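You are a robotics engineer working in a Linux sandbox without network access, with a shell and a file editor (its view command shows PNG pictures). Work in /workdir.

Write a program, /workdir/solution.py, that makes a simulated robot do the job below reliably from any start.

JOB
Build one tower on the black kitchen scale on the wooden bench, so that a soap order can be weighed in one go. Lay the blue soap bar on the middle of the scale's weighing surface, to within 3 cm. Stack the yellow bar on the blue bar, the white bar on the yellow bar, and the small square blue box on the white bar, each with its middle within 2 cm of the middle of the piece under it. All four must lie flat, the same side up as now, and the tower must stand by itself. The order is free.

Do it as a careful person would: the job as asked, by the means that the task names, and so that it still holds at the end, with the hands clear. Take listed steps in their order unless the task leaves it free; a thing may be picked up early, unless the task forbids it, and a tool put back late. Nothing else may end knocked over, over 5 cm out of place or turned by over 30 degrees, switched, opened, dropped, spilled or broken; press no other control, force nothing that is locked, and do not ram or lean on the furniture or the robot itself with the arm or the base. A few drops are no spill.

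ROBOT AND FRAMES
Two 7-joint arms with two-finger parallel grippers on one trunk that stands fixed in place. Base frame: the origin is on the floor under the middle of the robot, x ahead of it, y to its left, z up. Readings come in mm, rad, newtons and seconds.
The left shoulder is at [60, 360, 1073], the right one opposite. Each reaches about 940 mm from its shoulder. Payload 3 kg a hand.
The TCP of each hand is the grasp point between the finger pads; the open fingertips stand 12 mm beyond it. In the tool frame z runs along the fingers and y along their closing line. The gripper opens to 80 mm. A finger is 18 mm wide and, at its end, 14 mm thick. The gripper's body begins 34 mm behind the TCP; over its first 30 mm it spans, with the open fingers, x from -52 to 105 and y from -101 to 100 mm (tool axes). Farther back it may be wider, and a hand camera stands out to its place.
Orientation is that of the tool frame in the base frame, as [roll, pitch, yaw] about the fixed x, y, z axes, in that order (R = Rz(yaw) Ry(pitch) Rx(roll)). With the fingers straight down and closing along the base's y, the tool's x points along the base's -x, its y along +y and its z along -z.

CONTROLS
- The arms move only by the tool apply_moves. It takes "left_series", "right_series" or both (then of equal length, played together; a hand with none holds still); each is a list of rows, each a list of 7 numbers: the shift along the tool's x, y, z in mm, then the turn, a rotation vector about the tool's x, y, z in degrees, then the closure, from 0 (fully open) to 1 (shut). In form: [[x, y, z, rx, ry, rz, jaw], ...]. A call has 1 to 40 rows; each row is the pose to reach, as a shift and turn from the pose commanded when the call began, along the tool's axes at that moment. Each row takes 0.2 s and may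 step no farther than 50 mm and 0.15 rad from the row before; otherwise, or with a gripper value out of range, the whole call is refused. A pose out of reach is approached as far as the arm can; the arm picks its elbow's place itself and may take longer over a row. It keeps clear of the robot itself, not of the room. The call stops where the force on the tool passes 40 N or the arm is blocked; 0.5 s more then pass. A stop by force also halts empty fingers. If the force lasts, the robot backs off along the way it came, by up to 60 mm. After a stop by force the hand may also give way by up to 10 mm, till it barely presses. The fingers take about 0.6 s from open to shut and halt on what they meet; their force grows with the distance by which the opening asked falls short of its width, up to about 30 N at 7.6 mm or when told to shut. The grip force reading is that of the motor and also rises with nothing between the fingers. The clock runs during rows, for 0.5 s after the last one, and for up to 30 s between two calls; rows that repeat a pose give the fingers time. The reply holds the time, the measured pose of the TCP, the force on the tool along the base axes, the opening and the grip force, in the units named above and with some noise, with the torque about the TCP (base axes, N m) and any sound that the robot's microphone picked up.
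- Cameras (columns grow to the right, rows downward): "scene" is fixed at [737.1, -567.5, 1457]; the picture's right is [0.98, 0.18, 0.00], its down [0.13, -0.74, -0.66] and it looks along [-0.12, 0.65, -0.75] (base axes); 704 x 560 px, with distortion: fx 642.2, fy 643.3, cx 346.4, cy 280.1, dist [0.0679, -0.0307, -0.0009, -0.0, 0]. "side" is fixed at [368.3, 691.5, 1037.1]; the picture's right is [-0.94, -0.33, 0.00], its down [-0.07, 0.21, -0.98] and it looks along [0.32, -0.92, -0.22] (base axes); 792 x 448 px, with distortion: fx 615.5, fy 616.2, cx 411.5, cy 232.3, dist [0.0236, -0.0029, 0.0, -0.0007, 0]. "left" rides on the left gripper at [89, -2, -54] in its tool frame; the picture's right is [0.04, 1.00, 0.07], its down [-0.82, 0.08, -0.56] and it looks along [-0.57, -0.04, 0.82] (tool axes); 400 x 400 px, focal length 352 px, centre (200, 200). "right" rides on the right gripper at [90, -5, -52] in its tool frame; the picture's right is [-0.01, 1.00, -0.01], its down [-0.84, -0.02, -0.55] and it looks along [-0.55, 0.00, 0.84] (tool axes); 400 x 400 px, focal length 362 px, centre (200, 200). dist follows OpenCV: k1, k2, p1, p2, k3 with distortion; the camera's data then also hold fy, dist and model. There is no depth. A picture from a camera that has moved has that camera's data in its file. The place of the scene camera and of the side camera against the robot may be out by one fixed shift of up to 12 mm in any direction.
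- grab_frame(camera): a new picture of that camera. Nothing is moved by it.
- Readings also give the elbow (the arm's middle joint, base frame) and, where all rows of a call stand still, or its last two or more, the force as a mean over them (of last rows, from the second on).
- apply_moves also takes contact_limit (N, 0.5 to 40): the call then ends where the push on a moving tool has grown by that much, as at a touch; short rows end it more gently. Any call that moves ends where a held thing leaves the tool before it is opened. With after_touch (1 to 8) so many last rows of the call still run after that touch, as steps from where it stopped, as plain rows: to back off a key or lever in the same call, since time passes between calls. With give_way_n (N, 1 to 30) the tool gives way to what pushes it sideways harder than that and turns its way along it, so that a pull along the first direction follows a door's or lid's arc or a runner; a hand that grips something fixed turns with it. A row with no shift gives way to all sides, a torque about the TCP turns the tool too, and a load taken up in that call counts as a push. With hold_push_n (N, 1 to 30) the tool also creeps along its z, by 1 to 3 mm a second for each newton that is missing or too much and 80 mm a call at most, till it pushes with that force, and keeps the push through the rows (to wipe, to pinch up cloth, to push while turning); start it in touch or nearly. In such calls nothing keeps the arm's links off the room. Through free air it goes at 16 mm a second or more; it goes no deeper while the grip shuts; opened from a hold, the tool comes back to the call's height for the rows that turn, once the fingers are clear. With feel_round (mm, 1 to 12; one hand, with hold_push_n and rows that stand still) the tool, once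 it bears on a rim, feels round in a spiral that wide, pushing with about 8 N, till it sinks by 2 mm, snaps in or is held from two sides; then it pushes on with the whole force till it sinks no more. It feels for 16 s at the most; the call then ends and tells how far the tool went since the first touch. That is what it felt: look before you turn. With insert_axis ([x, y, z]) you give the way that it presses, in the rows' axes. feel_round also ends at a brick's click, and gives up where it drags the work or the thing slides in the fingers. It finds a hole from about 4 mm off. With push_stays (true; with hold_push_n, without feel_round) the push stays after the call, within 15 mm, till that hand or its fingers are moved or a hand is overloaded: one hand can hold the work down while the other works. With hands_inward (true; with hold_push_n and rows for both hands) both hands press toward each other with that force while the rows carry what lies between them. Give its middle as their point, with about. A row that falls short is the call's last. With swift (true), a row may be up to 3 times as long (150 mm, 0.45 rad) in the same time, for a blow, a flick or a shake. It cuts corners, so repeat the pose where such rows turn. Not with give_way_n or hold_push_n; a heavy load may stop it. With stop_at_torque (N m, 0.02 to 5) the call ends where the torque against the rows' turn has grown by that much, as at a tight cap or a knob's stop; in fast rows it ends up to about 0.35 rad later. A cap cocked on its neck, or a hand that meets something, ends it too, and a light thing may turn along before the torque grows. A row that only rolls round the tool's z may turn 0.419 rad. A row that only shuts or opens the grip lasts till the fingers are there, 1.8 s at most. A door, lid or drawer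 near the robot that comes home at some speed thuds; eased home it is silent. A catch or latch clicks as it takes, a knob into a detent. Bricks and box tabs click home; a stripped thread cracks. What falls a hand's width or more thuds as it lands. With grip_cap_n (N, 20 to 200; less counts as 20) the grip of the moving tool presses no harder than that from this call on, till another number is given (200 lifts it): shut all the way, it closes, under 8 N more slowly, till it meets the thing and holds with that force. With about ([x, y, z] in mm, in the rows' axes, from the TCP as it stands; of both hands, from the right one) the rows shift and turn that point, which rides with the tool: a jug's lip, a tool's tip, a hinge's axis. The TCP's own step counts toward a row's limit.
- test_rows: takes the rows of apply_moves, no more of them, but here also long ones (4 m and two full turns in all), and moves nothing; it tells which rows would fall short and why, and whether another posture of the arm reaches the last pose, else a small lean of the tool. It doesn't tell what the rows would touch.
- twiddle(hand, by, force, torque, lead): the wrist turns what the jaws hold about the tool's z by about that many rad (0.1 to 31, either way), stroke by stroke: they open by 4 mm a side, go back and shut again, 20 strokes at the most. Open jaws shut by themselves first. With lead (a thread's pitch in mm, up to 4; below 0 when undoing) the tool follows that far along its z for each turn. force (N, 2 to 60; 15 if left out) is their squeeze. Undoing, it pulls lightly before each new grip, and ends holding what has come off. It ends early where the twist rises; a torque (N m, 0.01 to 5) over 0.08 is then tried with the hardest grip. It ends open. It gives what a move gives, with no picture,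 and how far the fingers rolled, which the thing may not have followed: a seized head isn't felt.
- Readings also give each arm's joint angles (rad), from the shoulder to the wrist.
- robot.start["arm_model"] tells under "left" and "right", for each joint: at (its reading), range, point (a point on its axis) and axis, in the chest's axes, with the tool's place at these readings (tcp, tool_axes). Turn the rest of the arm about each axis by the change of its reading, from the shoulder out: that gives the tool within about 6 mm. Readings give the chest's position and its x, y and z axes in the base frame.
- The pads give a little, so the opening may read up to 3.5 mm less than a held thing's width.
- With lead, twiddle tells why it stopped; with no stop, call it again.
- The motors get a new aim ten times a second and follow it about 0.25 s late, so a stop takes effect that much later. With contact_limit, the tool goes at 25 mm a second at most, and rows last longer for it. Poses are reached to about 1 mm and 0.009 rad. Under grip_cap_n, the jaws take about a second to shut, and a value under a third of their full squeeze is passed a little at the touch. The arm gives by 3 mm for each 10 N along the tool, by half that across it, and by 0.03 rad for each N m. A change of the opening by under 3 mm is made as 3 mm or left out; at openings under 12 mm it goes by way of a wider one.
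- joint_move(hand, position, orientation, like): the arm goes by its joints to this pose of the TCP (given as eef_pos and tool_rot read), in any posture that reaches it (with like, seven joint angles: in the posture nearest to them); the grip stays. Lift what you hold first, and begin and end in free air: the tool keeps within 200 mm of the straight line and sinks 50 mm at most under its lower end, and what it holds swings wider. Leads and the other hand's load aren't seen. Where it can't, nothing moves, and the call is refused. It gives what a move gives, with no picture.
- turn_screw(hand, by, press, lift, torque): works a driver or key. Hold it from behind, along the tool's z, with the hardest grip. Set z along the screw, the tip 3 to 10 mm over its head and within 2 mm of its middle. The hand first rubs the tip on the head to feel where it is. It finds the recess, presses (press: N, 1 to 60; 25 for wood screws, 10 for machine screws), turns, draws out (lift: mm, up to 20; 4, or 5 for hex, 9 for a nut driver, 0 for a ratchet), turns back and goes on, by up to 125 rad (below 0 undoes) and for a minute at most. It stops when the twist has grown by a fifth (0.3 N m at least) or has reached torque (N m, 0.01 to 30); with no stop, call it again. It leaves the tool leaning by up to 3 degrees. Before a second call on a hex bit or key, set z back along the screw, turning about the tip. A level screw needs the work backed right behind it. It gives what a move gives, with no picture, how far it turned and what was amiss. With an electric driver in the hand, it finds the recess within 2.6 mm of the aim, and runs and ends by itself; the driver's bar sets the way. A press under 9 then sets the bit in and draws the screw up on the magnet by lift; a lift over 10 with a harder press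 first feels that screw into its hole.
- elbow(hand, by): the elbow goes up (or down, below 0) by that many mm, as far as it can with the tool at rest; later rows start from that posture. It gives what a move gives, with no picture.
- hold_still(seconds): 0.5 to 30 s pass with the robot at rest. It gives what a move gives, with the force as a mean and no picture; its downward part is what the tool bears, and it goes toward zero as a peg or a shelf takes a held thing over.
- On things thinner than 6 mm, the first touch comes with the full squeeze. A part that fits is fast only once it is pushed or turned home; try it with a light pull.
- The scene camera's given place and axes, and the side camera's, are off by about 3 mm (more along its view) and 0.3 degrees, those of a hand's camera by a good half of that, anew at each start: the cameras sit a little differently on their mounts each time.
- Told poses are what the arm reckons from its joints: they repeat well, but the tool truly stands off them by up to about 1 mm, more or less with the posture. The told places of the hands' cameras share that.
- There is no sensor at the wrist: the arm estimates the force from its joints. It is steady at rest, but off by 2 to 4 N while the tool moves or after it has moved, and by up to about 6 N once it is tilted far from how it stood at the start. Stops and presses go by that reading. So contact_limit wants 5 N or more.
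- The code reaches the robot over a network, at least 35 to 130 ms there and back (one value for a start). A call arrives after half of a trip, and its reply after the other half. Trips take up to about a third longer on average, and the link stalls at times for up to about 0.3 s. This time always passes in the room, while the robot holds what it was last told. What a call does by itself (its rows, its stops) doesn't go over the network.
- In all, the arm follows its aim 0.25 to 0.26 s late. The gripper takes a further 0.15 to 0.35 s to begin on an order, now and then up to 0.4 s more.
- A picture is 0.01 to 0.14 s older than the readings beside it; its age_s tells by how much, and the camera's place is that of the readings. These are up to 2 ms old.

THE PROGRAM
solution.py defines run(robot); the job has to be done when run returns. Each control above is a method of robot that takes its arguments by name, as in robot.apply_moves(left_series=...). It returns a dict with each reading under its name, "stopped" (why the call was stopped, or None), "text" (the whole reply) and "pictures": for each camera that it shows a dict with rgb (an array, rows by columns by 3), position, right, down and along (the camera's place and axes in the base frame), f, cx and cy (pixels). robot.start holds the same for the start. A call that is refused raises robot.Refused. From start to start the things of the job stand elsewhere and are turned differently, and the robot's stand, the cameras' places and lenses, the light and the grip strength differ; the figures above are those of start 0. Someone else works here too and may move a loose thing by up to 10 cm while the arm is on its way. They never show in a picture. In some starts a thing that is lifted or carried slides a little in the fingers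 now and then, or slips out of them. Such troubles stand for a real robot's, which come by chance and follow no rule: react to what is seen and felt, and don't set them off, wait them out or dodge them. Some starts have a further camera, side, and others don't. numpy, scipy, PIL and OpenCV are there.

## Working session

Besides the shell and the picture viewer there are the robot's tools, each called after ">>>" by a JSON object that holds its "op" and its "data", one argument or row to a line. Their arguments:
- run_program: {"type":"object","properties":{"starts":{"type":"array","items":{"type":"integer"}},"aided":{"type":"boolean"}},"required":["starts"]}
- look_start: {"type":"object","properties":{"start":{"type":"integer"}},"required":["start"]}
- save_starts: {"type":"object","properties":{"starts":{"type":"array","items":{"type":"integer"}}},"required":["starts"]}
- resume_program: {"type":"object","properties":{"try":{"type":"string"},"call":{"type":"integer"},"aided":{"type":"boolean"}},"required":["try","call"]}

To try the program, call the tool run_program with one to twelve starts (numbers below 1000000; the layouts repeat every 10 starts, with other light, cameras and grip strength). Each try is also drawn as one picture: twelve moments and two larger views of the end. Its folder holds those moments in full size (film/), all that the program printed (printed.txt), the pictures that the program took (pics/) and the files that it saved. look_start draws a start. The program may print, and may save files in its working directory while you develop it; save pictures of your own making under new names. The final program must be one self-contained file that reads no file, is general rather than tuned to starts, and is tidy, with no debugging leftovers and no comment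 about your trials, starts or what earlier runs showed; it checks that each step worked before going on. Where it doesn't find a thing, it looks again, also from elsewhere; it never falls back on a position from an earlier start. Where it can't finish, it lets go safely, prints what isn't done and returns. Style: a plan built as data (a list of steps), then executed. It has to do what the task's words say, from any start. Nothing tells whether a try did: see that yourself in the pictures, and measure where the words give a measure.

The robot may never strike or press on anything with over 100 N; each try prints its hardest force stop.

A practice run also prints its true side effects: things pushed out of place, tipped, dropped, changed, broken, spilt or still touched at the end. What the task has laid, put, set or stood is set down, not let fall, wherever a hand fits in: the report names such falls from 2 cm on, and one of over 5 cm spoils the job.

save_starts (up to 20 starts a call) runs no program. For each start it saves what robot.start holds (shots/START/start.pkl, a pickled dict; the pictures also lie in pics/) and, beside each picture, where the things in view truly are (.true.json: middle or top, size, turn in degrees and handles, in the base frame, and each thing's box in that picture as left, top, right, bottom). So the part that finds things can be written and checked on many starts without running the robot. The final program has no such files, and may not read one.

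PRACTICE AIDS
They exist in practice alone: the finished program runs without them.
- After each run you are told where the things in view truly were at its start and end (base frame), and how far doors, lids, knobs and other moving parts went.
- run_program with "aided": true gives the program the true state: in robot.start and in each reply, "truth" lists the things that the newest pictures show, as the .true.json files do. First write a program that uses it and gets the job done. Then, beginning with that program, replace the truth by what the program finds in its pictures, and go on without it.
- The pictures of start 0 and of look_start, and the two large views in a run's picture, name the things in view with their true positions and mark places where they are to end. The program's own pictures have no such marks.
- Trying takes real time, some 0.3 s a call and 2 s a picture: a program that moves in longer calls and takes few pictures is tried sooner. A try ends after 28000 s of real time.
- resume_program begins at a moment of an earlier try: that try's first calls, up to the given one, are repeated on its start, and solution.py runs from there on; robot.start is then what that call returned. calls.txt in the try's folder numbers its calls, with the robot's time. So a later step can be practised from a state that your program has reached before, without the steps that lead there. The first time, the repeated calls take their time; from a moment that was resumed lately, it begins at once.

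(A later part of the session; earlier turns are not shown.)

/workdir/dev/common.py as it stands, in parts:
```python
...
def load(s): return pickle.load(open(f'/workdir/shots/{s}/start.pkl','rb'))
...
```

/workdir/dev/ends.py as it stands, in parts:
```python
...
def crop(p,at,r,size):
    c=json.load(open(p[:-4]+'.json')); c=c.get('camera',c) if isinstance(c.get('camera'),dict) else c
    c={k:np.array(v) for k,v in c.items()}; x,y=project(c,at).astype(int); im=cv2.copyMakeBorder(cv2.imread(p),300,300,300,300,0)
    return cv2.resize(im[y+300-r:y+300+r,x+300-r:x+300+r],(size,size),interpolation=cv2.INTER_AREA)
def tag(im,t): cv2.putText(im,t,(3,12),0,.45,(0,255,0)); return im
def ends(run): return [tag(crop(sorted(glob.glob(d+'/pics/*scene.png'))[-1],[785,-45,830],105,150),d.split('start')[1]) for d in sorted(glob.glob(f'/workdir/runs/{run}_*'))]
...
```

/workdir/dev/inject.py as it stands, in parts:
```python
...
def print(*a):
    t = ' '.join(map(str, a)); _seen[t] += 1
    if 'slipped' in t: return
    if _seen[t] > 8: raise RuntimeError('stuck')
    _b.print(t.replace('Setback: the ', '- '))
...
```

>>> {"op": "run_program", "data": {
  "starts": [300013,47751,82208,663,129944,5085,734566,21887,96009,444440,18322,870153]
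}}

```text
start 300013: the program ran to its end; ended at 272 s after 158 calls; force stops 0; side effects: none; picture: runs/031_start300013/film.png
truly, at the start (base frame, mm): laundry soap bar middle [654.0, -164.0, 769.0], turned -176.0 degrees; kitchen scale pan top [810.0, 8.0, 769.0], turned -86.0 degrees; laundry soap bar middle [660.0, 177.0, 769.0], turned -176.0 degrees; laundry soap bar middle [864.0, -151.0, 769.0], turned -146.0 degrees; laundry blue box middle [583.0, 329.0, 761.0], turned 123.0 degrees; kitchen scale tare button middle [711.0, -55.0, 770.0], slid to -0.0 (shut 0.0, open 2.0); kitchen scale middle [792.0, 6.0, 760.0], turned -86.0 degrees
truly, at the end (base frame, mm): laundry soap bar middle [812.0, 8.0, 787.0], turned -176.0 degrees; kitchen scale pan top [810.0, 8.0, 769.0], turned -86.0 degrees; laundry soap bar middle [809.0, 7.0, 823.0], turned -176.0 degrees; laundry soap bar middle [810.0, 7.0, 859.0], turned -176.0 degrees; laundry blue box middle [807.0, 6.0, 887.0], turned 4.0 degrees
truly, parts that move: kitchen scale tare button slides from 0 (shut) to 2 (open) mm: -0 at the start, -0 to -0 on the way, -0 at the end
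Setback: the piece slipped out of the fingers.
Setback: the blue box is not where it was expected.
Setback: the piece slipped out of the fingers.
The blue bar lies 1 mm from its place on the kitchen scale.
The yellow bar lies 3 mm from its place on the blue bar.
The white bar lies 0 mm from its place on the yellow bar.
The blue box lies 2 mm from its place on the white bar.

start 47751: the program ran to its end; ended at 311 s after 188 calls; force stops 1, the hardest at 40 N; side effects: none; picture: runs/031_start47751/film.png
truly, at the start (base frame, mm): laundry soap bar middle [636.0, -212.0, 776.0], turned 178.0 degrees; kitchen scale pan top [785.0, -50.0, 776.0], turned -92.0 degrees; laundry soap bar middle [678.0, 147.0, 776.0], turned 178.0 degrees; laundry soap bar middle [794.0, -239.0, 776.0], turned -152.0 degrees; laundry blue box middle [583.0, 232.0, 768.0], turned 125.0 degrees; kitchen scale tare button middle [679.0, -101.0, 777.0], slid to -0.0 (shut 0.0, open 2.0); kitchen scale middle [767.0, -49.0, 767.0], turned -92.0 degrees
truly, at the end (base frame, mm): laundry soap bar middle [787.0, -50.0, 794.0], turned 178.0 degrees; kitchen scale pan top [785.0, -50.0, 776.0], turned -92.0 degrees; laundry soap bar middle [787.0, -51.0, 830.0], turned 178.0 degrees; laundry soap bar middle [785.0, -54.0, 866.0], turned 178.0 degrees; laundry blue box middle [786.0, -54.0, 894.0], turned 88.0 degrees; kitchen scale tare button middle [679.0, -101.0, 777.0], slid to -0.0 (shut 0.0, open 2.0)
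truly, parts that move: kitchen scale tare button slides from 0 (shut) to 2 (open) mm: -0 at the start, -0 to -0 on the way, -0 at the end
Setback: the piece slipped out of the fingers.
Setback: the piece slipped out of the fingers.
Setback: the piece slipped out of the fingers.
Setback: the piece slipped out of the fingers.
The blue bar lies 1 mm from its place on the kitchen scale.
The yellow bar lies 3 mm from its place on the blue bar.
The white bar lies 1 mm from its place on the yellow bar.
The blue box lies 3 mm from its place on the white bar.

start 82208: the program ran to its end; ended at 313 s after 169 calls; force stops 0; side effects: none; picture: runs/031_start82208/film.png
truly, at the start (base frame, mm): laundry soap bar middle [768.0, -198.0, 759.0], turned -177.0 degrees; kitchen scale pan top [791.0, 20.0, 759.0], turned -87.0 degrees; laundry soap bar middle [644.0, 193.0, 759.0], turned -177.0 degrees; laundry soap bar middle [886.0, -151.0, 759.0], turned -147.0 degrees; laundry blue box middle [574.0, 290.0, 751.0], turned -91.0 degrees; kitchen scale tare button middle [690.0, -40.0, 760.0], slid to -0.0 (shut 0.0, open 2.0); kitchen scale middle [773.0, 20.0, 750.0], turned -87.0 degrees
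truly, at the end (base frame, mm): laundry soap bar middle [794.0, 21.0, 777.0], turned -177.0 degrees; kitchen scale pan top [791.0, 20.0, 759.0], turned -87.0 degrees; laundry soap bar middle [790.0, 22.0, 813.0], turned -177.0 degrees; laundry soap bar middle [792.0, 22.0, 849.0], turned -177.0 degrees; laundry blue box middle [789.0, 22.0, 877.0], turned -87.0 degrees
truly, parts that move: kitchen scale tare button slides from 0 (shut) to 2 (open) mm: -0 at the start, -0 to -0 on the way, -0 at the end; laundry light switch turns from -8 (shut) to 8 (open) degrees: 8 at the start, 8 to 8 on the way, 8 at the end
The blue bar lies 1 mm from its place on the kitchen scale.
The yellow bar lies 1 mm from its place on the blue bar.
The white bar lies 1 mm from its place on the yellow bar.
The blue box lies 1 mm from its place on the white bar.

start 663: the program ran to its end; ended at 195 s after 109 calls; force stops 0; side effects: none; picture: runs/031_start663/film.png
truly, at the start (base frame, mm): laundry soap bar middle [654.0, -164.0, 769.0], turned -176.0 degrees; kitchen scale pan top [810.0, 8.0, 769.0], turned -86.0 degrees; laundry soap bar middle [660.0, 177.0, 769.0], turned -176.0 degrees; laundry soap bar middle [864.0, -151.0, 769.0], turned -146.0 degrees; laundry blue box middle [582.0, 329.0, 761.0], turned 123.0 degrees; kitchen scale tare button middle [711.0, -55.0, 770.0], slid to -0.0 (shut 0.0, open 2.0); kitchen scale middle [792.0, 6.0, 760.0], turned -86.0 degrees
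truly, at the end (base frame, mm): laundry soap bar middle [813.0, 7.0, 787.0], turned -176.0 degrees; kitchen scale pan top [810.0, 8.0, 769.0], turned -86.0 degrees; laundry soap bar middle [812.0, 5.0, 823.0], turned -176.0 degrees; laundry soap bar middle [812.0, 4.0, 859.0], turned -176.0 degrees; laundry blue box middle [811.0, 2.0, 887.0], turned 94.0 degrees
truly, parts that move: kitchen scale tare button slides from 0 (shut) to 2 (open) mm: -0 at the start, -0 to -0 on the way, -0 at the end
The blue bar lies 1 mm from its place on the kitchen scale.
The yellow bar lies 2 mm from its place on the blue bar.
The white bar lies 2 mm from its place on the yellow bar.
The blue box lies 1 mm from its place on the white bar.

start 129944: the program ran to its end; ended at 218 s after 125 calls; force stops 0; side effects: none; picture: runs/031_start129944/film.png
truly, at the start (base frame, mm): laundry soap bar middle [709.0, -332.0, 770.0], turned 176.0 degrees; kitchen scale pan top [795.0, -139.0, 770.0], turned -94.0 degrees; laundry soap bar middle [659.0, 40.0, 770.0], turned 176.0 degrees; laundry soap bar middle [850.0, -297.0, 770.0], turned -154.0 degrees; laundry blue box middle [606.0, 123.0, 762.0], turned 174.0 degrees; kitchen scale tare button middle [687.0, -187.0, 771.0], slid to -0.0 (shut 0.0, open 2.0); kitchen scale middle [777.0, -138.0, 761.0], turned -94.0 degrees
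truly, at the end (base frame, mm): laundry soap bar middle [797.0, -138.0, 788.0], turned 176.0 degrees; kitchen scale pan top [795.0, -139.0, 770.0], turned -94.0 degrees; laundry soap bar middle [796.0, -138.0, 824.0], turned 176.0 degrees; laundry soap bar middle [796.0, -139.0, 860.0], turned 176.0 degrees; laundry blue box middle [796.0, -139.0, 888.0], turned 176.0 degrees
truly, parts that move: kitchen scale tare button slides from 0 (shut) to 2 (open) mm: -0 at the start, -0 to -0 on the way, -0 at the end
Setback: the blue bar is not where it was expected.
Setback: the blue bar is not where it was expected.
The blue bar lies 0 mm from its place on the kitchen scale.
The yellow bar lies 1 mm from its place on the blue bar.
The white bar lies 0 mm from its place on the yellow bar.
The blue box lies 1 mm from its place on the white bar.

start 5085: the program ran to its end; ended at 188 s after 108 calls; force stops 0; side effects: none; picture: runs/031_start5085/film.png
truly, at the start (base frame, mm): laundry soap bar middle [683.0, -255.0, 768.0], turned -179.0 degrees; kitchen scale pan top [800.0, -46.0, 768.0], turned -89.0 degrees; laundry soap bar middle [685.0, 147.0, 768.0], turned -179.0 degrees; laundry soap bar middle [848.0, -238.0, 768.0], turned -149.0 degrees; laundry blue box middle [668.0, 236.0, 760.0], turned 78.0 degrees; kitchen scale tare button middle [697.0, -102.0, 769.0], slid to -0.0 (shut 0.0, open 2.0); kitchen scale middle [782.0, -46.0, 759.0], turned -89.0 degrees
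truly, at the end (base frame, mm): laundry soap bar middle [803.0, -45.0, 786.0], turned -179.0 degrees; kitchen scale pan top [800.0, -46.0, 768.0], turned -89.0 degrees; laundry soap bar middle [802.0, -44.0, 822.0], turned -179.0 degrees; laundry soap bar middle [803.0, -44.0, 858.0], turned -179.0 degrees; laundry blue box middle [803.0, -43.0, 886.0], turned 91.0 degrees
truly, parts that move: kitchen scale tare button slides from 0 (shut) to 2 (open) mm: -0 at the start, -0 to -0 on the way, -0 at the end; laundry light switch turns from -8 (shut) to 8 (open) degrees: 8 at the start, 8 to 8 on the way, 8 at the end
The blue bar lies 1 mm from its place on the kitchen scale.
The yellow bar lies 1 mm from its place on the blue bar.
The white bar lies 1 mm from its place on the yellow bar.
The blue box lies 1 mm from its place on the white bar.

start 734566: the program ran to its end; ended at 193 s after 119 calls; force stops 0; side effects: none; picture: runs/031_start734566/film.png
truly, at the start (base frame, mm): laundry soap bar middle [632.0, -278.0, 762.0], turned 177.0 degrees; kitchen scale pan top [761.0, -86.0, 762.0], turned -93.0 degrees; laundry soap bar middle [598.0, 84.0, 762.0], turned 177.0 degrees; laundry soap bar middle [811.0, -276.0, 762.0], turned -153.0 degrees; laundry blue box middle [581.0, 193.0, 754.0], turned -45.0 degrees; kitchen scale tare button middle [654.0, -135.0, 763.0], slid to -0.0 (shut 0.0, open 2.0); kitchen scale middle [743.0, -85.0, 753.0], turned -93.0 degrees
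truly, at the end (base frame, mm): laundry soap bar middle [763.0, -85.0, 780.0], turned 177.0 degrees; kitchen scale pan top [761.0, -86.0, 762.0], turned -93.0 degrees; laundry soap bar middle [761.0, -84.0, 816.0], turned 177.0 degrees; laundry soap bar middle [761.0, -85.0, 852.0], turned 177.0 degrees; laundry blue box middle [759.0, -84.0, 880.0], turned -93.0 degrees; kitchen scale tare button middle [654.0, -135.0, 763.0], slid to -0.0 (shut 0.0, open 2.0)
truly, parts that move: kitchen scale tare button slides from 0 (shut) to 2 (open) mm: -0 at the start, -0 to -0 on the way, -0 at the end; laundry light switch turns from -8 (shut) to 8 (open) degrees: 8 at the start, 8 to 8 on the way, 8 at the end
Setback: the blue bar is not where it was expected.
The blue bar lies 0 mm from its place on the kitchen scale.
The yellow bar lies 2 mm from its place on the blue bar.
The white bar lies 1 mm from its place on the yellow bar.
The blue box lies 1 mm from its place on the white bar.

start 21887: the program ran to its end; ended at 202 s after 109 calls; force stops 0; side effects: none; picture: runs/031_start21887/film.png
truly, at the start (base frame, mm): laundry soap bar middle [569.0, -178.0, 773.0], turned -179.0 degrees; kitchen scale pan top [760.0, -26.0, 773.0], turned -89.0 degrees; laundry soap bar middle [619.0, 151.0, 773.0], turned -179.0 degrees; laundry soap bar middle [825.0, -217.0, 773.0], turned -149.0 degrees; laundry blue box middle [647.0, 233.0, 765.0], turned 93.0 degrees; kitchen scale tare button middle [658.0, -83.0, 774.0], slid to -0.0 (shut 0.0, open 2.0); kitchen scale middle [742.0, -26.0, 764.0], turned -89.0 degrees
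truly, at the end (base frame, mm): laundry soap bar middle [761.0, -24.0, 791.0], turned -179.0 degrees; kitchen scale pan top [760.0, -26.0, 773.0], turned -89.0 degrees; laundry soap bar middle [759.0, -25.0, 827.0], turned -179.0 degrees; laundry soap bar middle [759.0, -24.0, 863.0], turned -179.0 degrees; laundry blue box middle [757.0, -25.0, 891.0], turned 91.0 degrees
truly, parts that move: kitchen scale tare button slides from 0 (shut) to 2 (open) mm: -0 at the start, -0 to -0 on the way, -0 at the end
The blue bar lies 1 mm from its place on the kitchen scale.
The yellow bar lies 1 mm from its place on the blue bar.
The white bar lies 1 mm from its place on the yellow bar.
The blue box lies 1 mm from its place on the white bar.

start 96009: the program ran to its end; ended at 198 s after 109 calls; force stops 0; side effects: none; picture: runs/031_start96009/film.png
truly, at the start (base frame, mm): laundry soap bar middle [572.0, -152.0, 773.0], turned -179.0 degrees; kitchen scale pan top [761.0, -22.0, 773.0], turned -89.0 degrees; laundry soap bar middle [640.0, 156.0, 773.0], turned -179.0 degrees; laundry soap bar middle [828.0, -178.0, 773.0], turned -149.0 degrees; laundry blue box middle [561.0, 278.0, 765.0], turned 144.0 degrees; kitchen scale tare button middle [658.0, -79.0, 774.0], slid to -0.0 (shut 0.0, open 2.0); kitchen scale middle [743.0, -22.0, 764.0], turned -89.0 degrees
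truly, at the end (base frame, mm): laundry soap bar middle [761.0, -25.0, 791.0], turned -179.0 degrees; kitchen scale pan top [761.0, -22.0, 773.0], turned -89.0 degrees; laundry soap bar middle [762.0, -27.0, 827.0], turned -179.0 degrees; laundry soap bar middle [763.0, -28.0, 863.0], turned -179.0 degrees; laundry blue box middle [761.0, -30.0, 891.0], turned 91.0 degrees
truly, parts that move: kitchen scale tare button slides from 0 (shut) to 2 (open) mm: -0 at the start, -0 to -0 on the way, -0 at the end
The blue bar lies 2 mm from its place on the kitchen scale.
The yellow bar lies 1 mm from its place on the blue bar.
The white bar lies 2 mm from its place on the yellow bar.
The blue box lies 2 mm from its place on the white bar.

start 444440: the program ran to its end; ended at 189 s after 109 calls; force stops 0; side effects: none; picture: runs/031_start444440/film.png
truly, at the start (base frame, mm): laundry soap bar middle [729.0, -247.0, 768.0], turned -176.0 degrees; kitchen scale pan top [808.0, -29.0, 768.0], turned -86.0 degrees; laundry soap bar middle [629.0, 121.0, 768.0], turned -176.0 degrees; laundry soap bar middle [853.0, -227.0, 768.0], turned -146.0 degrees; laundry blue box middle [641.0, 218.0, 760.0], turned -149.0 degrees; kitchen scale tare button middle [708.0, -91.0, 769.0], slid to -0.0 (shut 0.0, open 2.0); kitchen scale middle [790.0, -30.0, 759.0], turned -86.0 degrees
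truly, at the end (base frame, mm): laundry soap bar middle [807.0, -28.0, 786.0], turned -176.0 degrees; kitchen scale pan top [808.0, -29.0, 768.0], turned -86.0 degrees; laundry soap bar middle [808.0, -25.0, 822.0], turned -176.0 degrees; laundry soap bar middle [806.0, -28.0, 858.0], turned -176.0 degrees; laundry blue box middle [807.0, -25.0, 886.0], turned -176.0 degrees
truly, parts that move: kitchen scale tare button slides from 0 (shut) to 2 (open) mm: -0 at the start, -0 to -0 on the way, -0 at the end
The blue bar lies 2 mm from its place on the kitchen scale.
The yellow bar lies 3 mm from its place on the blue bar.
The white bar lies 2 mm from its place on the yellow bar.
The blue box lies 4 mm from its place on the white bar.

start 18322: the program ran to its end; ended at 226 s after 128 calls; force stops 0; side effects: none; picture: runs/031_start18322/film.png
truly, at the start (base frame, mm): laundry soap bar middle [603.0, -227.0, 761.0], turned -178.0 degrees; kitchen scale pan top [774.0, -71.0, 761.0], turned -88.0 degrees; laundry soap bar middle [712.0, 121.0, 761.0], turned -178.0 degrees; laundry soap bar middle [871.0, -220.0, 761.0], turned -148.0 degrees; laundry blue box middle [606.0, 194.0, 753.0], turned -154.0 degrees; kitchen scale tare button middle [671.0, -129.0, 762.0], slid to -0.0 (shut 0.0, open 2.0); kitchen scale middle [756.0, -71.0, 752.0], turned -88.0 degrees
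truly, at the end (base frame, mm): laundry soap bar middle [775.0, -72.0, 779.0], turned -179.0 degrees; kitchen scale pan top [774.0, -71.0, 761.0], turned -88.0 degrees; laundry soap bar middle [773.0, -73.0, 815.0], turned -179.0 degrees; laundry soap bar middle [772.0, -75.0, 851.0], turned -179.0 degrees; laundry blue box middle [772.0, -76.0, 879.0], turned -180.0 degrees; kitchen scale tare button middle [671.0, -129.0, 762.0], slid to -0.0 (shut 0.0, open 2.0)
truly, parts that move: kitchen scale tare button slides from 0 (shut) to 2 (open) mm: -0 at the start, -0 to -0 on the way, -0 at the end
Setback: the grip on the blue box failed.
The blue bar lies 1 mm from its place on the kitchen scale.
The yellow bar lies 3 mm from its place on the blue bar.
The white bar lies 2 mm from its place on the yellow bar.
The blue box lies 2 mm from its place on the white bar.

start 870153: the program ran to its end; ended at 291 s after 155 calls; force stops 0; side effects: none; picture: runs/031_start870153/film.png
truly, at the start (base frame, mm): laundry soap bar middle [654.0, -164.0, 769.0], turned -176.0 degrees; kitchen scale pan top [810.0, 8.0, 769.0], turned -86.0 degrees; laundry soap bar middle [660.0, 177.0, 769.0], turned -176.0 degrees; laundry soap bar middle [864.0, -151.0, 769.0], turned -146.0 degrees; laundry blue box middle [583.0, 329.0, 761.0], turned 123.0 degrees; kitchen scale tare button middle [711.0, -55.0, 770.0], slid to -0.0 (shut 0.0, open 2.0); kitchen scale middle [792.0, 6.0, 760.0], turned -86.0 degrees
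truly, at the end (base frame, mm): laundry soap bar middle [813.0, 8.0, 787.0], turned -176.0 degrees; kitchen scale pan top [810.0, 8.0, 769.0], turned -86.0 degrees; laundry soap bar middle [811.0, 7.0, 823.0], turned -176.0 degrees; laundry soap bar middle [811.0, 8.0, 859.0], turned -176.0 degrees; laundry blue box middle [807.0, 6.0, 887.0], turned 95.0 degrees
truly, parts that move: kitchen scale tare button slides from 0 (shut) to 2 (open) mm: -0 at the start, -0 to -0 on the way, -0 at the end; laundry light switch turns from -8 (shut) to 8 (open) degrees: 8 at the start, 8 to 8 on the way, 8 at the end
Setback: the white bar is not where it was expected.
Setback: the white bar is not where it was expected.
The blue bar lies 1 mm from its place on the kitchen scale.
The yellow bar lies 2 mm from its place on the blue bar.
The white bar lies 3 mm from its place on the yellow bar.
The blue box lies 2 mm from its place on the white bar.
```

```bash
cd /workdir/dev && ls ../runs/031_start18322/pics/*.png | xargs -n1 basename | tr '\n' ' '; python3 - <<'E'
from ends import *
rows=[np.hstack(ends('031'))]
P=sorted(glob.glob('/workdir/runs/031_start18322/pics/*left.png'))[-6:]
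rows.append(np.hstack([tag(cv2.resize(cv2.imread(p),(300,300)),p.split('/')[-1]) for p in P]))
for s in (300013,47751):
    P=sorted(glob.glob(f'/workdir/runs/031_start{s}/pics/*scene.png'))[3:]; P=P[:-2][:12]
    a=[tag(crop(p,[740,0,770],230,150),f'{s} {p.split("/")[-1][:3]}') for p in P]
    rows.append(np.hstack(a+[a[0]*0]*(12-len(a))))
cv2.imwrite('z.png',np.vstack(rows))
E
```

```text
000_left.png 000_right.png 000_scene.png 000_side.png 007_scene.png 011_right.png 013_right.png 024_scene.png 025_scene.png 030_right.png 033_right.png 040_scene.png 049_right.png 052_scene.png 057_left.png 059_left.png 067_scene.png 075_left.png 079_scene.png 084_right.png 086_right.png 093_scene.png 101_right.png 104_scene.png 108_left.png 110_left.png 120_scene.png 123_left.png 130_left.png 132_left.png 139_scene.png 147_left.png 150_scene.png 152_scene.png 
```

View /workdir/dev/z.png

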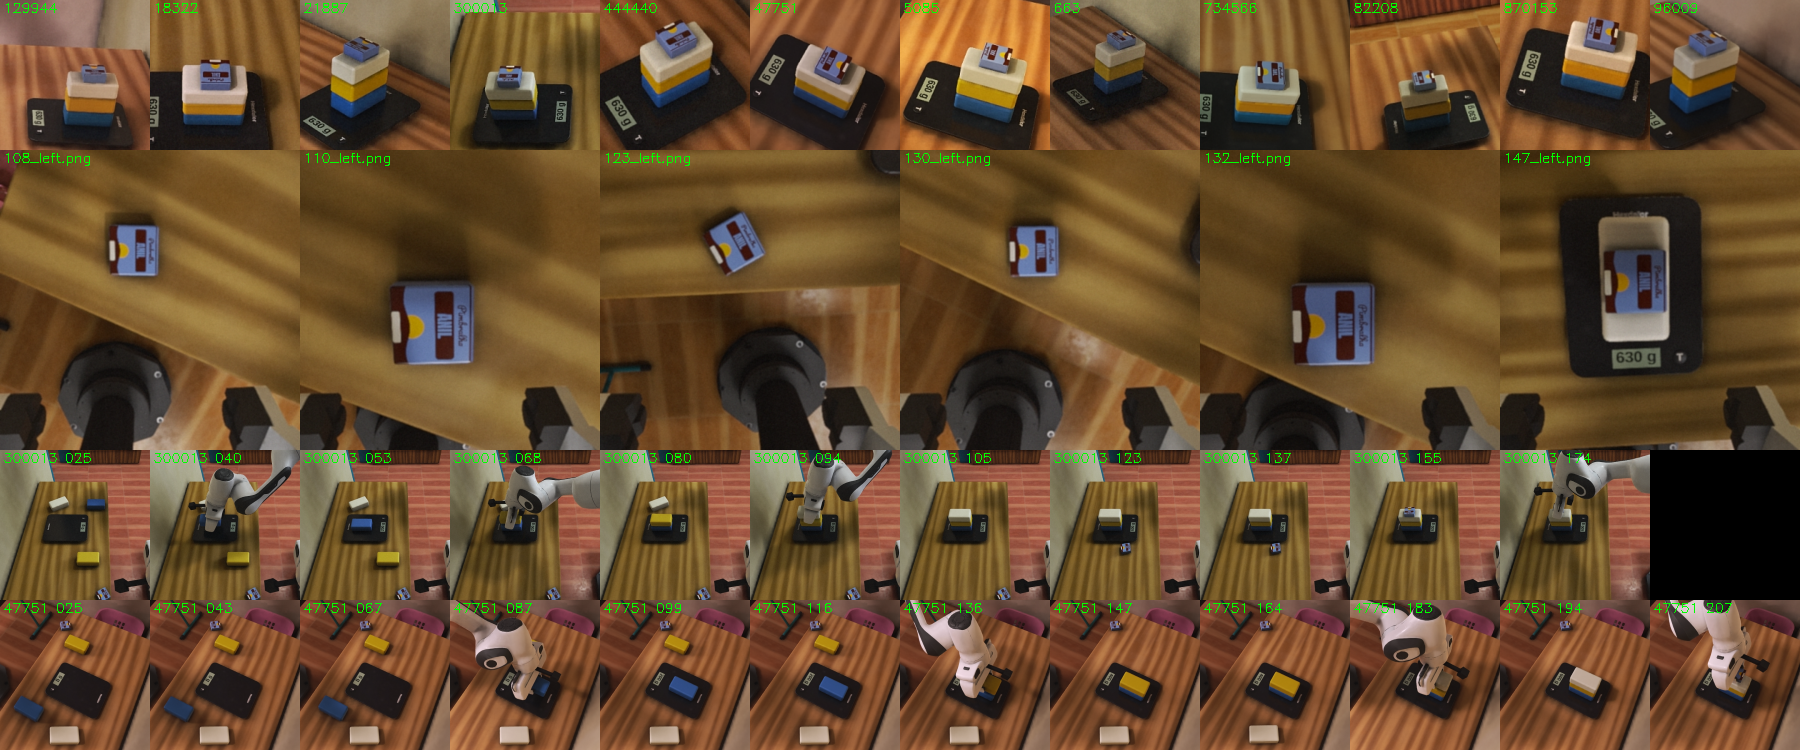

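```bash
cd /workdir/dev && sed -n 84,116p ../runs/031_start18322/calls.txt | tr '\n' ';'; echo; python3 - <<'E'
import pickle,glob,numpy as np
R=[]
for p in sorted(glob.glob('/workdir/runs/*/log.pkl')):
    if int(p.split('/')[-2][:3])<13: continue
    L=pickle.load(open(p,'rb'))
    for i,(n,k,r) in enumerate(L[:-1]):
        if 'grip_cap_n' in k and not isinstance(r,str):
            h='left' if 'left_series' in k else 'right'; nx=L[i+1][2]
            R.append((p.split('/')[-2],i,k['grip_cap_n'],round(r['time']-L[i-1][2]['time'],1),r[h+'_finger_gap'],r[h+'_gripper_force'],nx.get(h+'_finger_gap'),nx.get(h+'_gripper_force')))
print(len(R),np.percentile([r[3] for r in R],[0,5,50,95,100]))
for r in R:
    if r[5]<14 or (r[7] or 0)>10 and r[6]>10 and abs(r[4]-r[6])>1: print(r)
E
```

```text
84 150.2 s joint_move;85 150.3 s grab_frame;86 152.7 s joint_move;87 154.1 s apply_moves;88 156.7 s apply_moves;89 156.8 s grab_frame;90 158.2 s apply_moves;91 158.3 s grab_frame;92 159.1 s apply_moves;93 162.3 s apply_moves;94 166.3 s apply_moves;95 168.2 s apply_moves;96 170.6 s apply_moves;97 172.6 s apply_moves;98 174.5 s joint_move;99 174.6 s grab_frame;100 177.7 s joint_move;101 181.1 s apply_moves;102 181.2 s grab_frame;103 183.2 s apply_moves;104 185.2 s joint_move;105 188.2 s joint_move;106 189.4 s apply_moves;107 192.3 s apply_moves;108 192.4 s grab_frame;109 193.9 s apply_moves;110 194.0 s grab_frame;111 194.8 s apply_moves;112 198.0 s apply_moves;113 200.4 s apply_moves;114 203.0 s apply_moves;115 206.6 s apply_moves;116 206.7 s grab_frame;
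507 [1.4 1.6 2.1 2.6 3.4]
('029_start918273', 64, 20.0, 2.9, 0.0, 10.3, 44.6, 0.0)
```

>>> {"op": "run_program", "data": {
  "starts": [613370,25461,907712,38053,1174,560985,72296,349907,10538,825619,6794,493028]
}}

```text
start 613370: the program ran to its end; ended at 185 s after 109 calls; force stops 0; side effects: none; picture: runs/032_start613370/film.png
truly, at the start (base frame, mm): laundry soap bar middle [729.0, -247.0, 768.0], turned -176.0 degrees; kitchen scale pan top [808.0, -29.0, 768.0], turned -86.0 degrees; laundry soap bar middle [629.0, 121.0, 768.0], turned -176.0 degrees; laundry soap bar middle [853.0, -227.0, 768.0], turned -146.0 degrees; laundry blue box middle [641.0, 218.0, 760.0], turned -149.0 degrees; kitchen scale tare button middle [708.0, -91.0, 769.0], slid to -0.0 (shut 0.0, open 2.0); kitchen scale middle [790.0, -30.0, 759.0], turned -86.0 degrees
truly, at the end (base frame, mm): laundry soap bar middle [809.0, -29.0, 786.0], turned -176.0 degrees; kitchen scale pan top [808.0, -29.0, 768.0], turned -86.0 degrees; laundry soap bar middle [807.0, -27.0, 822.0], turned -176.0 degrees; laundry soap bar middle [807.0, -28.0, 858.0], turned -175.0 degrees; laundry blue box middle [806.0, -27.0, 886.0], turned -175.0 degrees
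truly, parts that move: kitchen scale tare button slides from 0 (shut) to 2 (open) mm: -0 at the start, -0 to -0 on the way, -0 at the end; laundry light switch turns from -8 (shut) to 8 (open) degrees: 8 at the start, 8 to 8 on the way, 8 at the end
The blue bar lies 1 mm from its place on the kitchen scale.
The yellow bar lies 1 mm from its place on the blue bar.
The white bar lies 0 mm from its place on the yellow bar.
The blue box lies 1 mm from its place on the white bar.

start 25461: the program ran to its end; ended at 416 s after 238 calls; force stops 0; side effects: none; picture: runs/032_start25461/film.png
truly, at the start (base frame, mm): laundry soap bar middle [636.0, -212.0, 776.0], turned 178.0 degrees; kitchen scale pan top [785.0, -50.0, 776.0], turned -92.0 degrees; laundry soap bar middle [678.0, 147.0, 776.0], turned 178.0 degrees; laundry soap bar middle [794.0, -240.0, 776.0], turned -152.0 degrees; laundry blue box middle [583.0, 231.0, 768.0], turned 125.0 degrees; kitchen scale tare button middle [679.0, -101.0, 777.0], slid to -0.0 (shut 0.0, open 2.0); kitchen scale middle [767.0, -49.0, 767.0], turned -92.0 degrees
truly, at the end (base frame, mm): laundry soap bar middle [787.0, -53.0, 794.0], turned 178.0 degrees; kitchen scale pan top [785.0, -50.0, 776.0], turned -92.0 degrees; laundry soap bar middle [786.0, -51.0, 830.0], turned 178.0 degrees; laundry soap bar middle [784.0, -53.0, 866.0], turned 178.0 degrees; laundry blue box middle [783.0, -54.0, 894.0], turned 88.0 degrees; kitchen scale tare button middle [679.0, -101.0, 777.0], slid to -0.0 (shut 0.0, open 2.0)
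truly, parts that move: kitchen scale tare button slides from 0 (shut) to 2 (open) mm: -0 at the start, -0 to -0 on the way, -0 at the end; laundry light switch turns from -8 (shut) to 8 (open) degrees: 8 at the start, 8 to 8 on the way, 8 at the end
Setback: the piece slipped out of the fingers.
Setback: the piece slipped out of the fingers.
Setback: the piece slipped out of the fingers.
Setback: the yellow bar is not where it was expected.
Setback: the yellow bar had the wrong side up.
Setback: the piece slipped out of the fingers.
Setback: the piece slipped out of the fingers.
The blue bar lies 0 mm from its place on the kitchen scale.
The yellow bar lies 3 mm from its place on the blue bar.
The white bar lies 1 mm from its place on the yellow bar.
The blue box lies 5 mm from its place on the white bar.

start 907712: the program ran to its end; ended at 190 s after 109 calls; force stops 1, the hardest at 40 N; side effects: none; picture: runs/032_start907712/film.png
truly, at the start (base frame, mm): laundry soap bar middle [603.0, -227.0, 761.0], turned -178.0 degrees; kitchen scale pan top [774.0, -71.0, 761.0], turned -88.0 degrees; laundry soap bar middle [712.0, 121.0, 761.0], turned -178.0 degrees; laundry soap bar middle [871.0, -220.0, 761.0], turned -148.0 degrees; laundry blue box middle [606.0, 194.0, 753.0], turned -154.0 degrees; kitchen scale tare button middle [671.0, -129.0, 762.0], slid to -0.0 (shut 0.0, open 2.0); kitchen scale middle [756.0, -71.0, 752.0], turned -88.0 degrees
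truly, at the end (base frame, mm): laundry soap bar middle [774.0, -69.0, 779.0], turned -178.0 degrees; kitchen scale pan top [774.0, -71.0, 761.0], turned -88.0 degrees; laundry soap bar middle [774.0, -70.0, 815.0], turned -178.0 degrees; laundry soap bar middle [772.0, -67.0, 851.0], turned -178.0 degrees; laundry blue box middle [773.0, -68.0, 879.0], turned -178.0 degrees; kitchen scale tare button middle [671.0, -129.0, 762.0], slid to -0.0 (shut 0.0, open 2.0)
truly, parts that move: kitchen scale tare button slides from 0 (shut) to 2 (open) mm: -0 at the start, -0 to -0 on the way, -0 at the end; laundry light switch turns from -8 (shut) to 8 (open) degrees: 8 at the start, 8 to 8 on the way, 8 at the end
The blue bar lies 2 mm from its place on the kitchen scale.
The yellow bar lies 1 mm from its place on the blue bar.
The white bar lies 1 mm from its place on the yellow bar.
The blue box lies 1 mm from its place on the white bar.

start 38053: the program ran to its end; ended at 228 s after 125 calls; force stops 0; side effects: none; picture: runs/032_start38053/film.png
truly, at the start (base frame, mm): laundry soap bar middle [654.0, -164.0, 769.0], turned -176.0 degrees; kitchen scale pan top [810.0, 8.0, 769.0], turned -86.0 degrees; laundry soap bar middle [660.0, 177.0, 769.0], turned -176.0 degrees; laundry soap bar middle [864.0, -151.0, 769.0], turned -146.0 degrees; laundry blue box middle [583.0, 329.0, 761.0], turned 123.0 degrees; kitchen scale tare button middle [711.0, -55.0, 770.0], slid to -0.0 (shut 0.0, open 2.0); kitchen scale middle [792.0, 6.0, 760.0], turned -86.0 degrees
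truly, at the end (base frame, mm): laundry soap bar middle [812.0, 7.0, 787.0], turned -176.0 degrees; kitchen scale pan top [810.0, 8.0, 769.0], turned -86.0 degrees; laundry soap bar middle [810.0, 8.0, 823.0], turned -176.0 degrees; laundry soap bar middle [812.0, 7.0, 859.0], turned -176.0 degrees; laundry blue box middle [812.0, 7.0, 887.0], turned 93.0 degrees
truly, parts that move: kitchen scale tare button slides from 0 (shut) to 2 (open) mm: -0 at the start, -0 to -0 on the way, -0 at the end
Setback: the white bar is not where it was expected.
Setback: the white bar is not where it was expected.
The blue bar lies 2 mm from its place on the kitchen scale.
The yellow bar lies 2 mm from its place on the blue bar.
The white bar lies 1 mm from its place on the yellow bar.
The blue box lies 2 mm from its place on the white bar.

start 1174: the program ran to its end; ended at 188 s after 109 calls; force stops 1, the hardest at 40 N; side effects: none; picture: runs/032_start1174/film.png
truly, at the start (base frame, mm): laundry soap bar middle [709.0, -332.0, 770.0], turned 176.0 degrees; kitchen scale pan top [795.0, -139.0, 770.0], turned -94.0 degrees; laundry soap bar middle [659.0, 40.0, 770.0], turned 176.0 degrees; laundry soap bar middle [850.0, -297.0, 770.0], turned -154.0 degrees; laundry blue box middle [606.0, 123.0, 762.0], turned 174.0 degrees; kitchen scale tare button middle [687.0, -187.0, 771.0], slid to -0.0 (shut 0.0, open 2.0); kitchen scale middle [777.0, -138.0, 761.0], turned -94.0 degrees
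truly, at the end (base frame, mm): laundry soap bar middle [796.0, -137.0, 788.0], turned 176.0 degrees; kitchen scale pan top [795.0, -139.0, 770.0], turned -94.0 degrees; laundry soap bar middle [796.0, -135.0, 824.0], turned 176.0 degrees; laundry soap bar middle [795.0, -135.0, 860.0], turned 177.0 degrees; laundry blue box middle [795.0, -134.0, 888.0], turned 176.0 degrees; kitchen scale tare button middle [687.0, -187.0, 771.0], slid to -0.0 (shut 0.0, open 2.0)
truly, parts that move: kitchen scale tare button slides from 0 (shut) to 2 (open) mm: -0 at the start, -0 to -0 on the way, -0 at the end
The blue bar lies 1 mm from its place on the kitchen scale.
The yellow bar lies 1 mm from its place on the blue bar.
The white bar lies 1 mm from its place on the yellow bar.
The blue box lies 1 mm from its place on the white bar.

start 560985: the program ran to its end; ended at 213 s after 129 calls; force stops 1, the hardest at 40 N; side effects: none; picture: runs/032_start560985/film.png
truly, at the start (base frame, mm): laundry soap bar middle [684.0, -254.0, 768.0], turned -179.0 degrees; kitchen scale pan top [800.0, -45.0, 768.0], turned -89.0 degrees; laundry soap bar middle [685.0, 148.0, 768.0], turned -179.0 degrees; laundry soap bar middle [848.0, -238.0, 768.0], turned -149.0 degrees; laundry blue box middle [668.0, 236.0, 760.0], turned 78.0 degrees; kitchen scale tare button middle [697.0, -101.0, 769.0], slid to -0.0 (shut 0.0, open 2.0); kitchen scale middle [782.0, -45.0, 759.0], turned -89.0 degrees
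truly, at the end (base frame, mm): laundry soap bar middle [800.0, -45.0, 786.0], turned -179.0 degrees; kitchen scale pan top [800.0, -45.0, 768.0], turned -89.0 degrees; laundry soap bar middle [801.0, -45.0, 822.0], turned -180.0 degrees; laundry soap bar middle [799.0, -45.0, 858.0], turned -179.0 degrees; laundry blue box middle [800.0, -44.0, 886.0], turned 91.0 degrees
truly, parts that move: kitchen scale tare button slides from 0 (shut) to 2 (open) mm: -0 at the start, -0 to -0 on the way, -0 at the end
Setback: the piece slipped out of the fingers.
The blue bar lies 2 mm from its place on the kitchen scale.
The yellow bar lies 0 mm from its place on the blue bar.
The white bar lies 0 mm from its place on the yellow bar.
The blue box lies 1 mm from its place on the white bar.

start 72296: the program ran to its end; ended at 226 s after 129 calls; force stops 0; side effects: none; picture: runs/032_start72296/film.png
truly, at the start (base frame, mm): laundry soap bar middle [631.0, -278.0, 762.0], turned 177.0 degrees; kitchen scale pan top [761.0, -86.0, 762.0], turned -93.0 degrees; laundry soap bar middle [598.0, 84.0, 762.0], turned 177.0 degrees; laundry soap bar middle [811.0, -276.0, 762.0], turned -153.0 degrees; laundry blue box middle [581.0, 193.0, 754.0], turned -45.0 degrees; kitchen scale tare button middle [654.0, -135.0, 763.0], slid to -0.0 (shut 0.0, open 2.0); kitchen scale middle [743.0, -85.0, 753.0], turned -93.0 degrees
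truly, at the end (base frame, mm): laundry soap bar middle [761.0, -87.0, 780.0], turned 176.0 degrees; kitchen scale pan top [761.0, -86.0, 762.0], turned -93.0 degrees; laundry soap bar middle [764.0, -87.0, 816.0], turned 177.0 degrees; laundry soap bar middle [762.0, -89.0, 852.0], turned 177.0 degrees; laundry blue box middle [764.0, -91.0, 880.0], turned -93.0 degrees; kitchen scale tare button middle [654.0, -135.0, 763.0], slid to -0.0 (shut 0.0, open 2.0)
truly, parts that move: kitchen scale tare button slides from 0 (shut) to 2 (open) mm: -0 at the start, -0 to -0 on the way, -0 at the end
Setback: the piece slipped out of the fingers.
The blue bar lies 2 mm from its place on the kitchen scale.
The yellow bar lies 3 mm from its place on the blue bar.
The white bar lies 1 mm from its place on the yellow bar.
The blue box lies 3 mm from its place on the white bar.

start 349907: the program ran to its end; ended at 215 s after 124 calls; force stops 0; side effects: none; picture: runs/032_start349907/film.png
truly, at the start (base frame, mm): laundry soap bar middle [569.0, -178.0, 773.0], turned -179.0 degrees; kitchen scale pan top [760.0, -26.0, 773.0], turned -89.0 degrees; laundry soap bar middle [619.0, 151.0, 773.0], turned -179.0 degrees; laundry soap bar middle [824.0, -218.0, 773.0], turned -149.0 degrees; laundry blue box middle [647.0, 233.0, 765.0], turned 93.0 degrees; kitchen scale tare button middle [658.0, -83.0, 774.0], slid to -0.0 (shut 0.0, open 2.0); kitchen scale middle [742.0, -26.0, 764.0], turned -89.0 degrees; laundry light switch middle [967.0, -522.0, 1204.0], turned to 8.0 degrees (shut -8.0, open 8.0)
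truly, at the end (base frame, mm): laundry soap bar middle [761.0, -26.0, 791.0], turned -179.0 degrees; kitchen scale pan top [760.0, -26.0, 773.0], turned -89.0 degrees; laundry soap bar middle [758.0, -26.0, 827.0], turned -178.0 degrees; laundry soap bar middle [759.0, -27.0, 863.0], turned -178.0 degrees; laundry blue box middle [753.0, -27.0, 891.0], turned 92.0 degrees; kitchen scale tare button middle [658.0, -83.0, 774.0], slid to -0.0 (shut 0.0, open 2.0)
truly, parts that move: kitchen scale tare button slides from 0 (shut) to 2 (open) mm: -0 at the start, -0 to -0 on the way, -0 at the end; laundry light switch turns from -8 (shut) to 8 (open) degrees: 8 at the start, 8 to 8 on the way, 8 at the end
Setback: the white bar is not where it was expected.
The blue bar lies 1 mm from its place on the kitchen scale.
The yellow bar lies 2 mm from its place on the blue bar.
The white bar lies 5 mm from its place on the yellow bar.
The blue box lies 0 mm from its place on the white bar.

start 10538: the program ran to its end; ended at 196 s after 109 calls; force stops 0; side effects: none; picture: runs/032_start10538/film.png
truly, at the start (base frame, mm): laundry soap bar middle [768.0, -198.0, 759.0], turned -177.0 degrees; kitchen scale pan top [791.0, 20.0, 759.0], turned -87.0 degrees; laundry soap bar middle [644.0, 193.0, 759.0], turned -177.0 degrees; laundry soap bar middle [886.0, -151.0, 759.0], turned -147.0 degrees; laundry blue box middle [574.0, 290.0, 751.0], turned -91.0 degrees; kitchen scale tare button middle [690.0, -40.0, 760.0], slid to -0.0 (shut 0.0, open 2.0); kitchen scale middle [773.0, 20.0, 750.0], turned -87.0 degrees
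truly, at the end (base frame, mm): laundry soap bar middle [793.0, 21.0, 777.0], turned -177.0 degrees; kitchen scale pan top [791.0, 20.0, 759.0], turned -87.0 degrees; laundry soap bar middle [793.0, 20.0, 813.0], turned -177.0 degrees; laundry soap bar middle [793.0, 20.0, 849.0], turned -177.0 degrees; laundry blue box middle [793.0, 19.0, 877.0], turned -87.0 degrees
truly, parts that move: kitchen scale tare button slides from 0 (shut) to 2 (open) mm: -0 at the start, -0 to -0 on the way, -0 at the end; laundry light switch turns from -8 (shut) to 8 (open) degrees: 8 at the start, 8 to 8 on the way, 8 at the end
The blue bar lies 1 mm from its place on the kitchen scale.
The yellow bar lies 1 mm from its place on the blue bar.
The white bar lies 0 mm from its place on the yellow bar.
The blue box lies 1 mm from its place on the white bar.

start 825619: the program ran to its end; ended at 2330 s after 1244 calls; force stops 0; side effects: none; picture: runs/032_start825619/film.png
truly, at the start (base frame, mm): laundry soap bar middle [572.0, -152.0, 773.0], turned -179.0 degrees; kitchen scale pan top [761.0, -22.0, 773.0], turned -89.0 degrees; laundry soap bar middle [640.0, 156.0, 773.0], turned -179.0 degrees; laundry soap bar middle [828.0, -178.0, 773.0], turned -149.0 degrees; laundry blue box middle [561.0, 278.0, 765.0], turned 144.0 degrees; kitchen scale tare button middle [658.0, -79.0, 774.0], slid to -0.0 (shut 0.0, open 2.0); kitchen scale middle [743.0, -22.0, 764.0], turned -89.0 degrees
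truly, at the end (base frame, mm): laundry soap bar middle [572.0, -152.0, 773.0], turned -179.0 degrees; kitchen scale pan top [761.0, -22.0, 773.0], turned -89.0 degrees; laundry soap bar middle [640.0, 156.0, 773.0], turned -179.0 degrees; laundry soap bar middle [828.0, -178.0, 773.0], turned -149.0 degrees; laundry blue box middle [561.0, 278.0, 765.0], turned 144.0 degrees; kitchen scale tare button middle [658.0, -79.0, 774.0], slid to -0.0 (shut 0.0, open 2.0)
truly, parts that move: kitchen scale tare button slides from 0 (shut) to 2 (open) mm: -0 at the start, -0 to -0 on the way, -0 at the end; laundry light switch turns from -8 (shut) to 8 (open) degrees: 8 at the start, 8 to 8 on the way, 8 at the end
Setback: not found: yellow bar.
Setback: not found: yellow bar.
Setback: not found: yellow bar.
Setback: not found: yellow bar.
Setback: not found: yellow bar.
Setback: not found: yellow bar.
Setback: not found: yellow bar.
Setback: not found: yellow bar.
Setback: not found: yellow bar.
Setback: not found: yellow bar.
Setback: not found: yellow bar.
Setback: not found: yellow bar.
Setback: not found: yellow bar.
Setback: not found: yellow bar.
Setback: not found: yellow bar.
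Setback: not found: yellow bar.
Setback: not found: yellow bar.
Setback: not found: yellow bar.
Setback: not found: yellow bar.
Setback: not found: yellow bar.
Setback: not found: yellow bar.
Setback: not found: yellow bar.
Setback: not found: yellow bar.
Setback: not found: yellow bar.
Setback: not found: yellow bar.
Setback: not found: yellow bar.
Setback: not found: yellow bar.
Setback: not found: yellow bar.
Setback: not found: yellow bar.
Setback: not found: yellow bar.
Setback: not found: yellow bar.
Setback: not found: yellow bar.
Setback: not found: yellow bar.
Setback: not found: yellow bar.
Setback: not found: yellow bar.
Setback: not found: yellow bar.
Setback: not found: yellow bar.
Setback: not found: yellow bar.
Setback: not found: yellow bar.
Setback: not found: yellow bar.
Not done: the blue bar is not in its place on the kitchen scale.
Not done: the yellow bar is not in its place on the blue bar.
Not done: the white bar is not in its place on the yellow bar.
Not done: the blue box is not in its place on the white bar.

start 6794: the program ran to its end; ended at 180 s after 109 calls; force stops 0; side effects: none; picture: runs/032_start6794/film.png
truly, at the start (base frame, mm): laundry soap bar middle [709.0, -332.0, 770.0], turned 176.0 degrees; kitchen scale pan top [795.0, -139.0, 770.0], turned -94.0 degrees; laundry soap bar middle [659.0, 40.0, 770.0], turned 176.0 degrees; laundry soap bar middle [850.0, -297.0, 770.0], turned -154.0 degrees; laundry blue box middle [606.0, 123.0, 762.0], turned 174.0 degrees; kitchen scale tare button middle [687.0, -187.0, 771.0], slid to -0.0 (shut 0.0, open 2.0); kitchen scale middle [777.0, -138.0, 761.0], turned -94.0 degrees
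truly, at the end (base frame, mm): laundry soap bar middle [796.0, -138.0, 788.0], turned 176.0 degrees; kitchen scale pan top [795.0, -139.0, 770.0], turned -94.0 degrees; laundry soap bar middle [795.0, -137.0, 824.0], turned 176.0 degrees; laundry soap bar middle [794.0, -136.0, 860.0], turned 176.0 degrees; laundry blue box middle [797.0, -135.0, 888.0], turned 176.0 degrees; kitchen scale tare button middle [687.0, -187.0, 771.0], slid to -0.0 (shut 0.0, open 2.0)
truly, parts that move: kitchen scale tare button slides from 0 (shut) to 2 (open) mm: -0 at the start, -0 to -0 on the way, -0 at the end
The blue bar lies 1 mm from its place on the kitchen scale.
The yellow bar lies 1 mm from its place on the blue bar.
The white bar lies 1 mm from its place on the yellow bar.
The blue box lies 3 mm from its place on the white bar.

start 493028: the program ran to its end; ended at 193 s after 109 calls; force stops 0; side effects: none; picture: runs/032_start493028/film.png
truly, at the start (base frame, mm): laundry soap bar middle [768.0, -198.0, 759.0], turned -177.0 degrees; kitchen scale pan top [791.0, 21.0, 759.0], turned -87.0 degrees; laundry soap bar middle [644.0, 194.0, 759.0], turned -177.0 degrees; laundry soap bar middle [886.0, -151.0, 759.0], turned -147.0 degrees; laundry blue box middle [574.0, 290.0, 751.0], turned -91.0 degrees; kitchen scale middle [773.0, 20.0, 750.0], turned -87.0 degrees; kitchen scale tare button middle [690.0, -39.0, 760.0], slid to -0.0 (shut 0.0, open 2.0)
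truly, at the end (base frame, mm): laundry soap bar middle [792.0, 22.0, 777.0], turned -177.0 degrees; kitchen scale pan top [791.0, 21.0, 759.0], turned -87.0 degrees; laundry soap bar middle [789.0, 24.0, 813.0], turned -177.0 degrees; laundry soap bar middle [788.0, 25.0, 849.0], turned -177.0 degrees; laundry blue box middle [788.0, 27.0, 877.0], turned -87.0 degrees
truly, parts that move: kitchen scale tare button slides from 0 (shut) to 2 (open) mm: -0 at the start, -0 to -0 on the way, -0 at the end; laundry light switch turns from -8 (shut) to 8 (open) degrees: 8 at the start, 8 to 8 on the way, 8 at the end
The blue bar lies 3 mm from its place on the kitchen scale.
The yellow bar lies 2 mm from its place on the blue bar.
The white bar lies 3 mm from its place on the yellow bar.
The blue box lies 1 mm from its place on the white bar.
```

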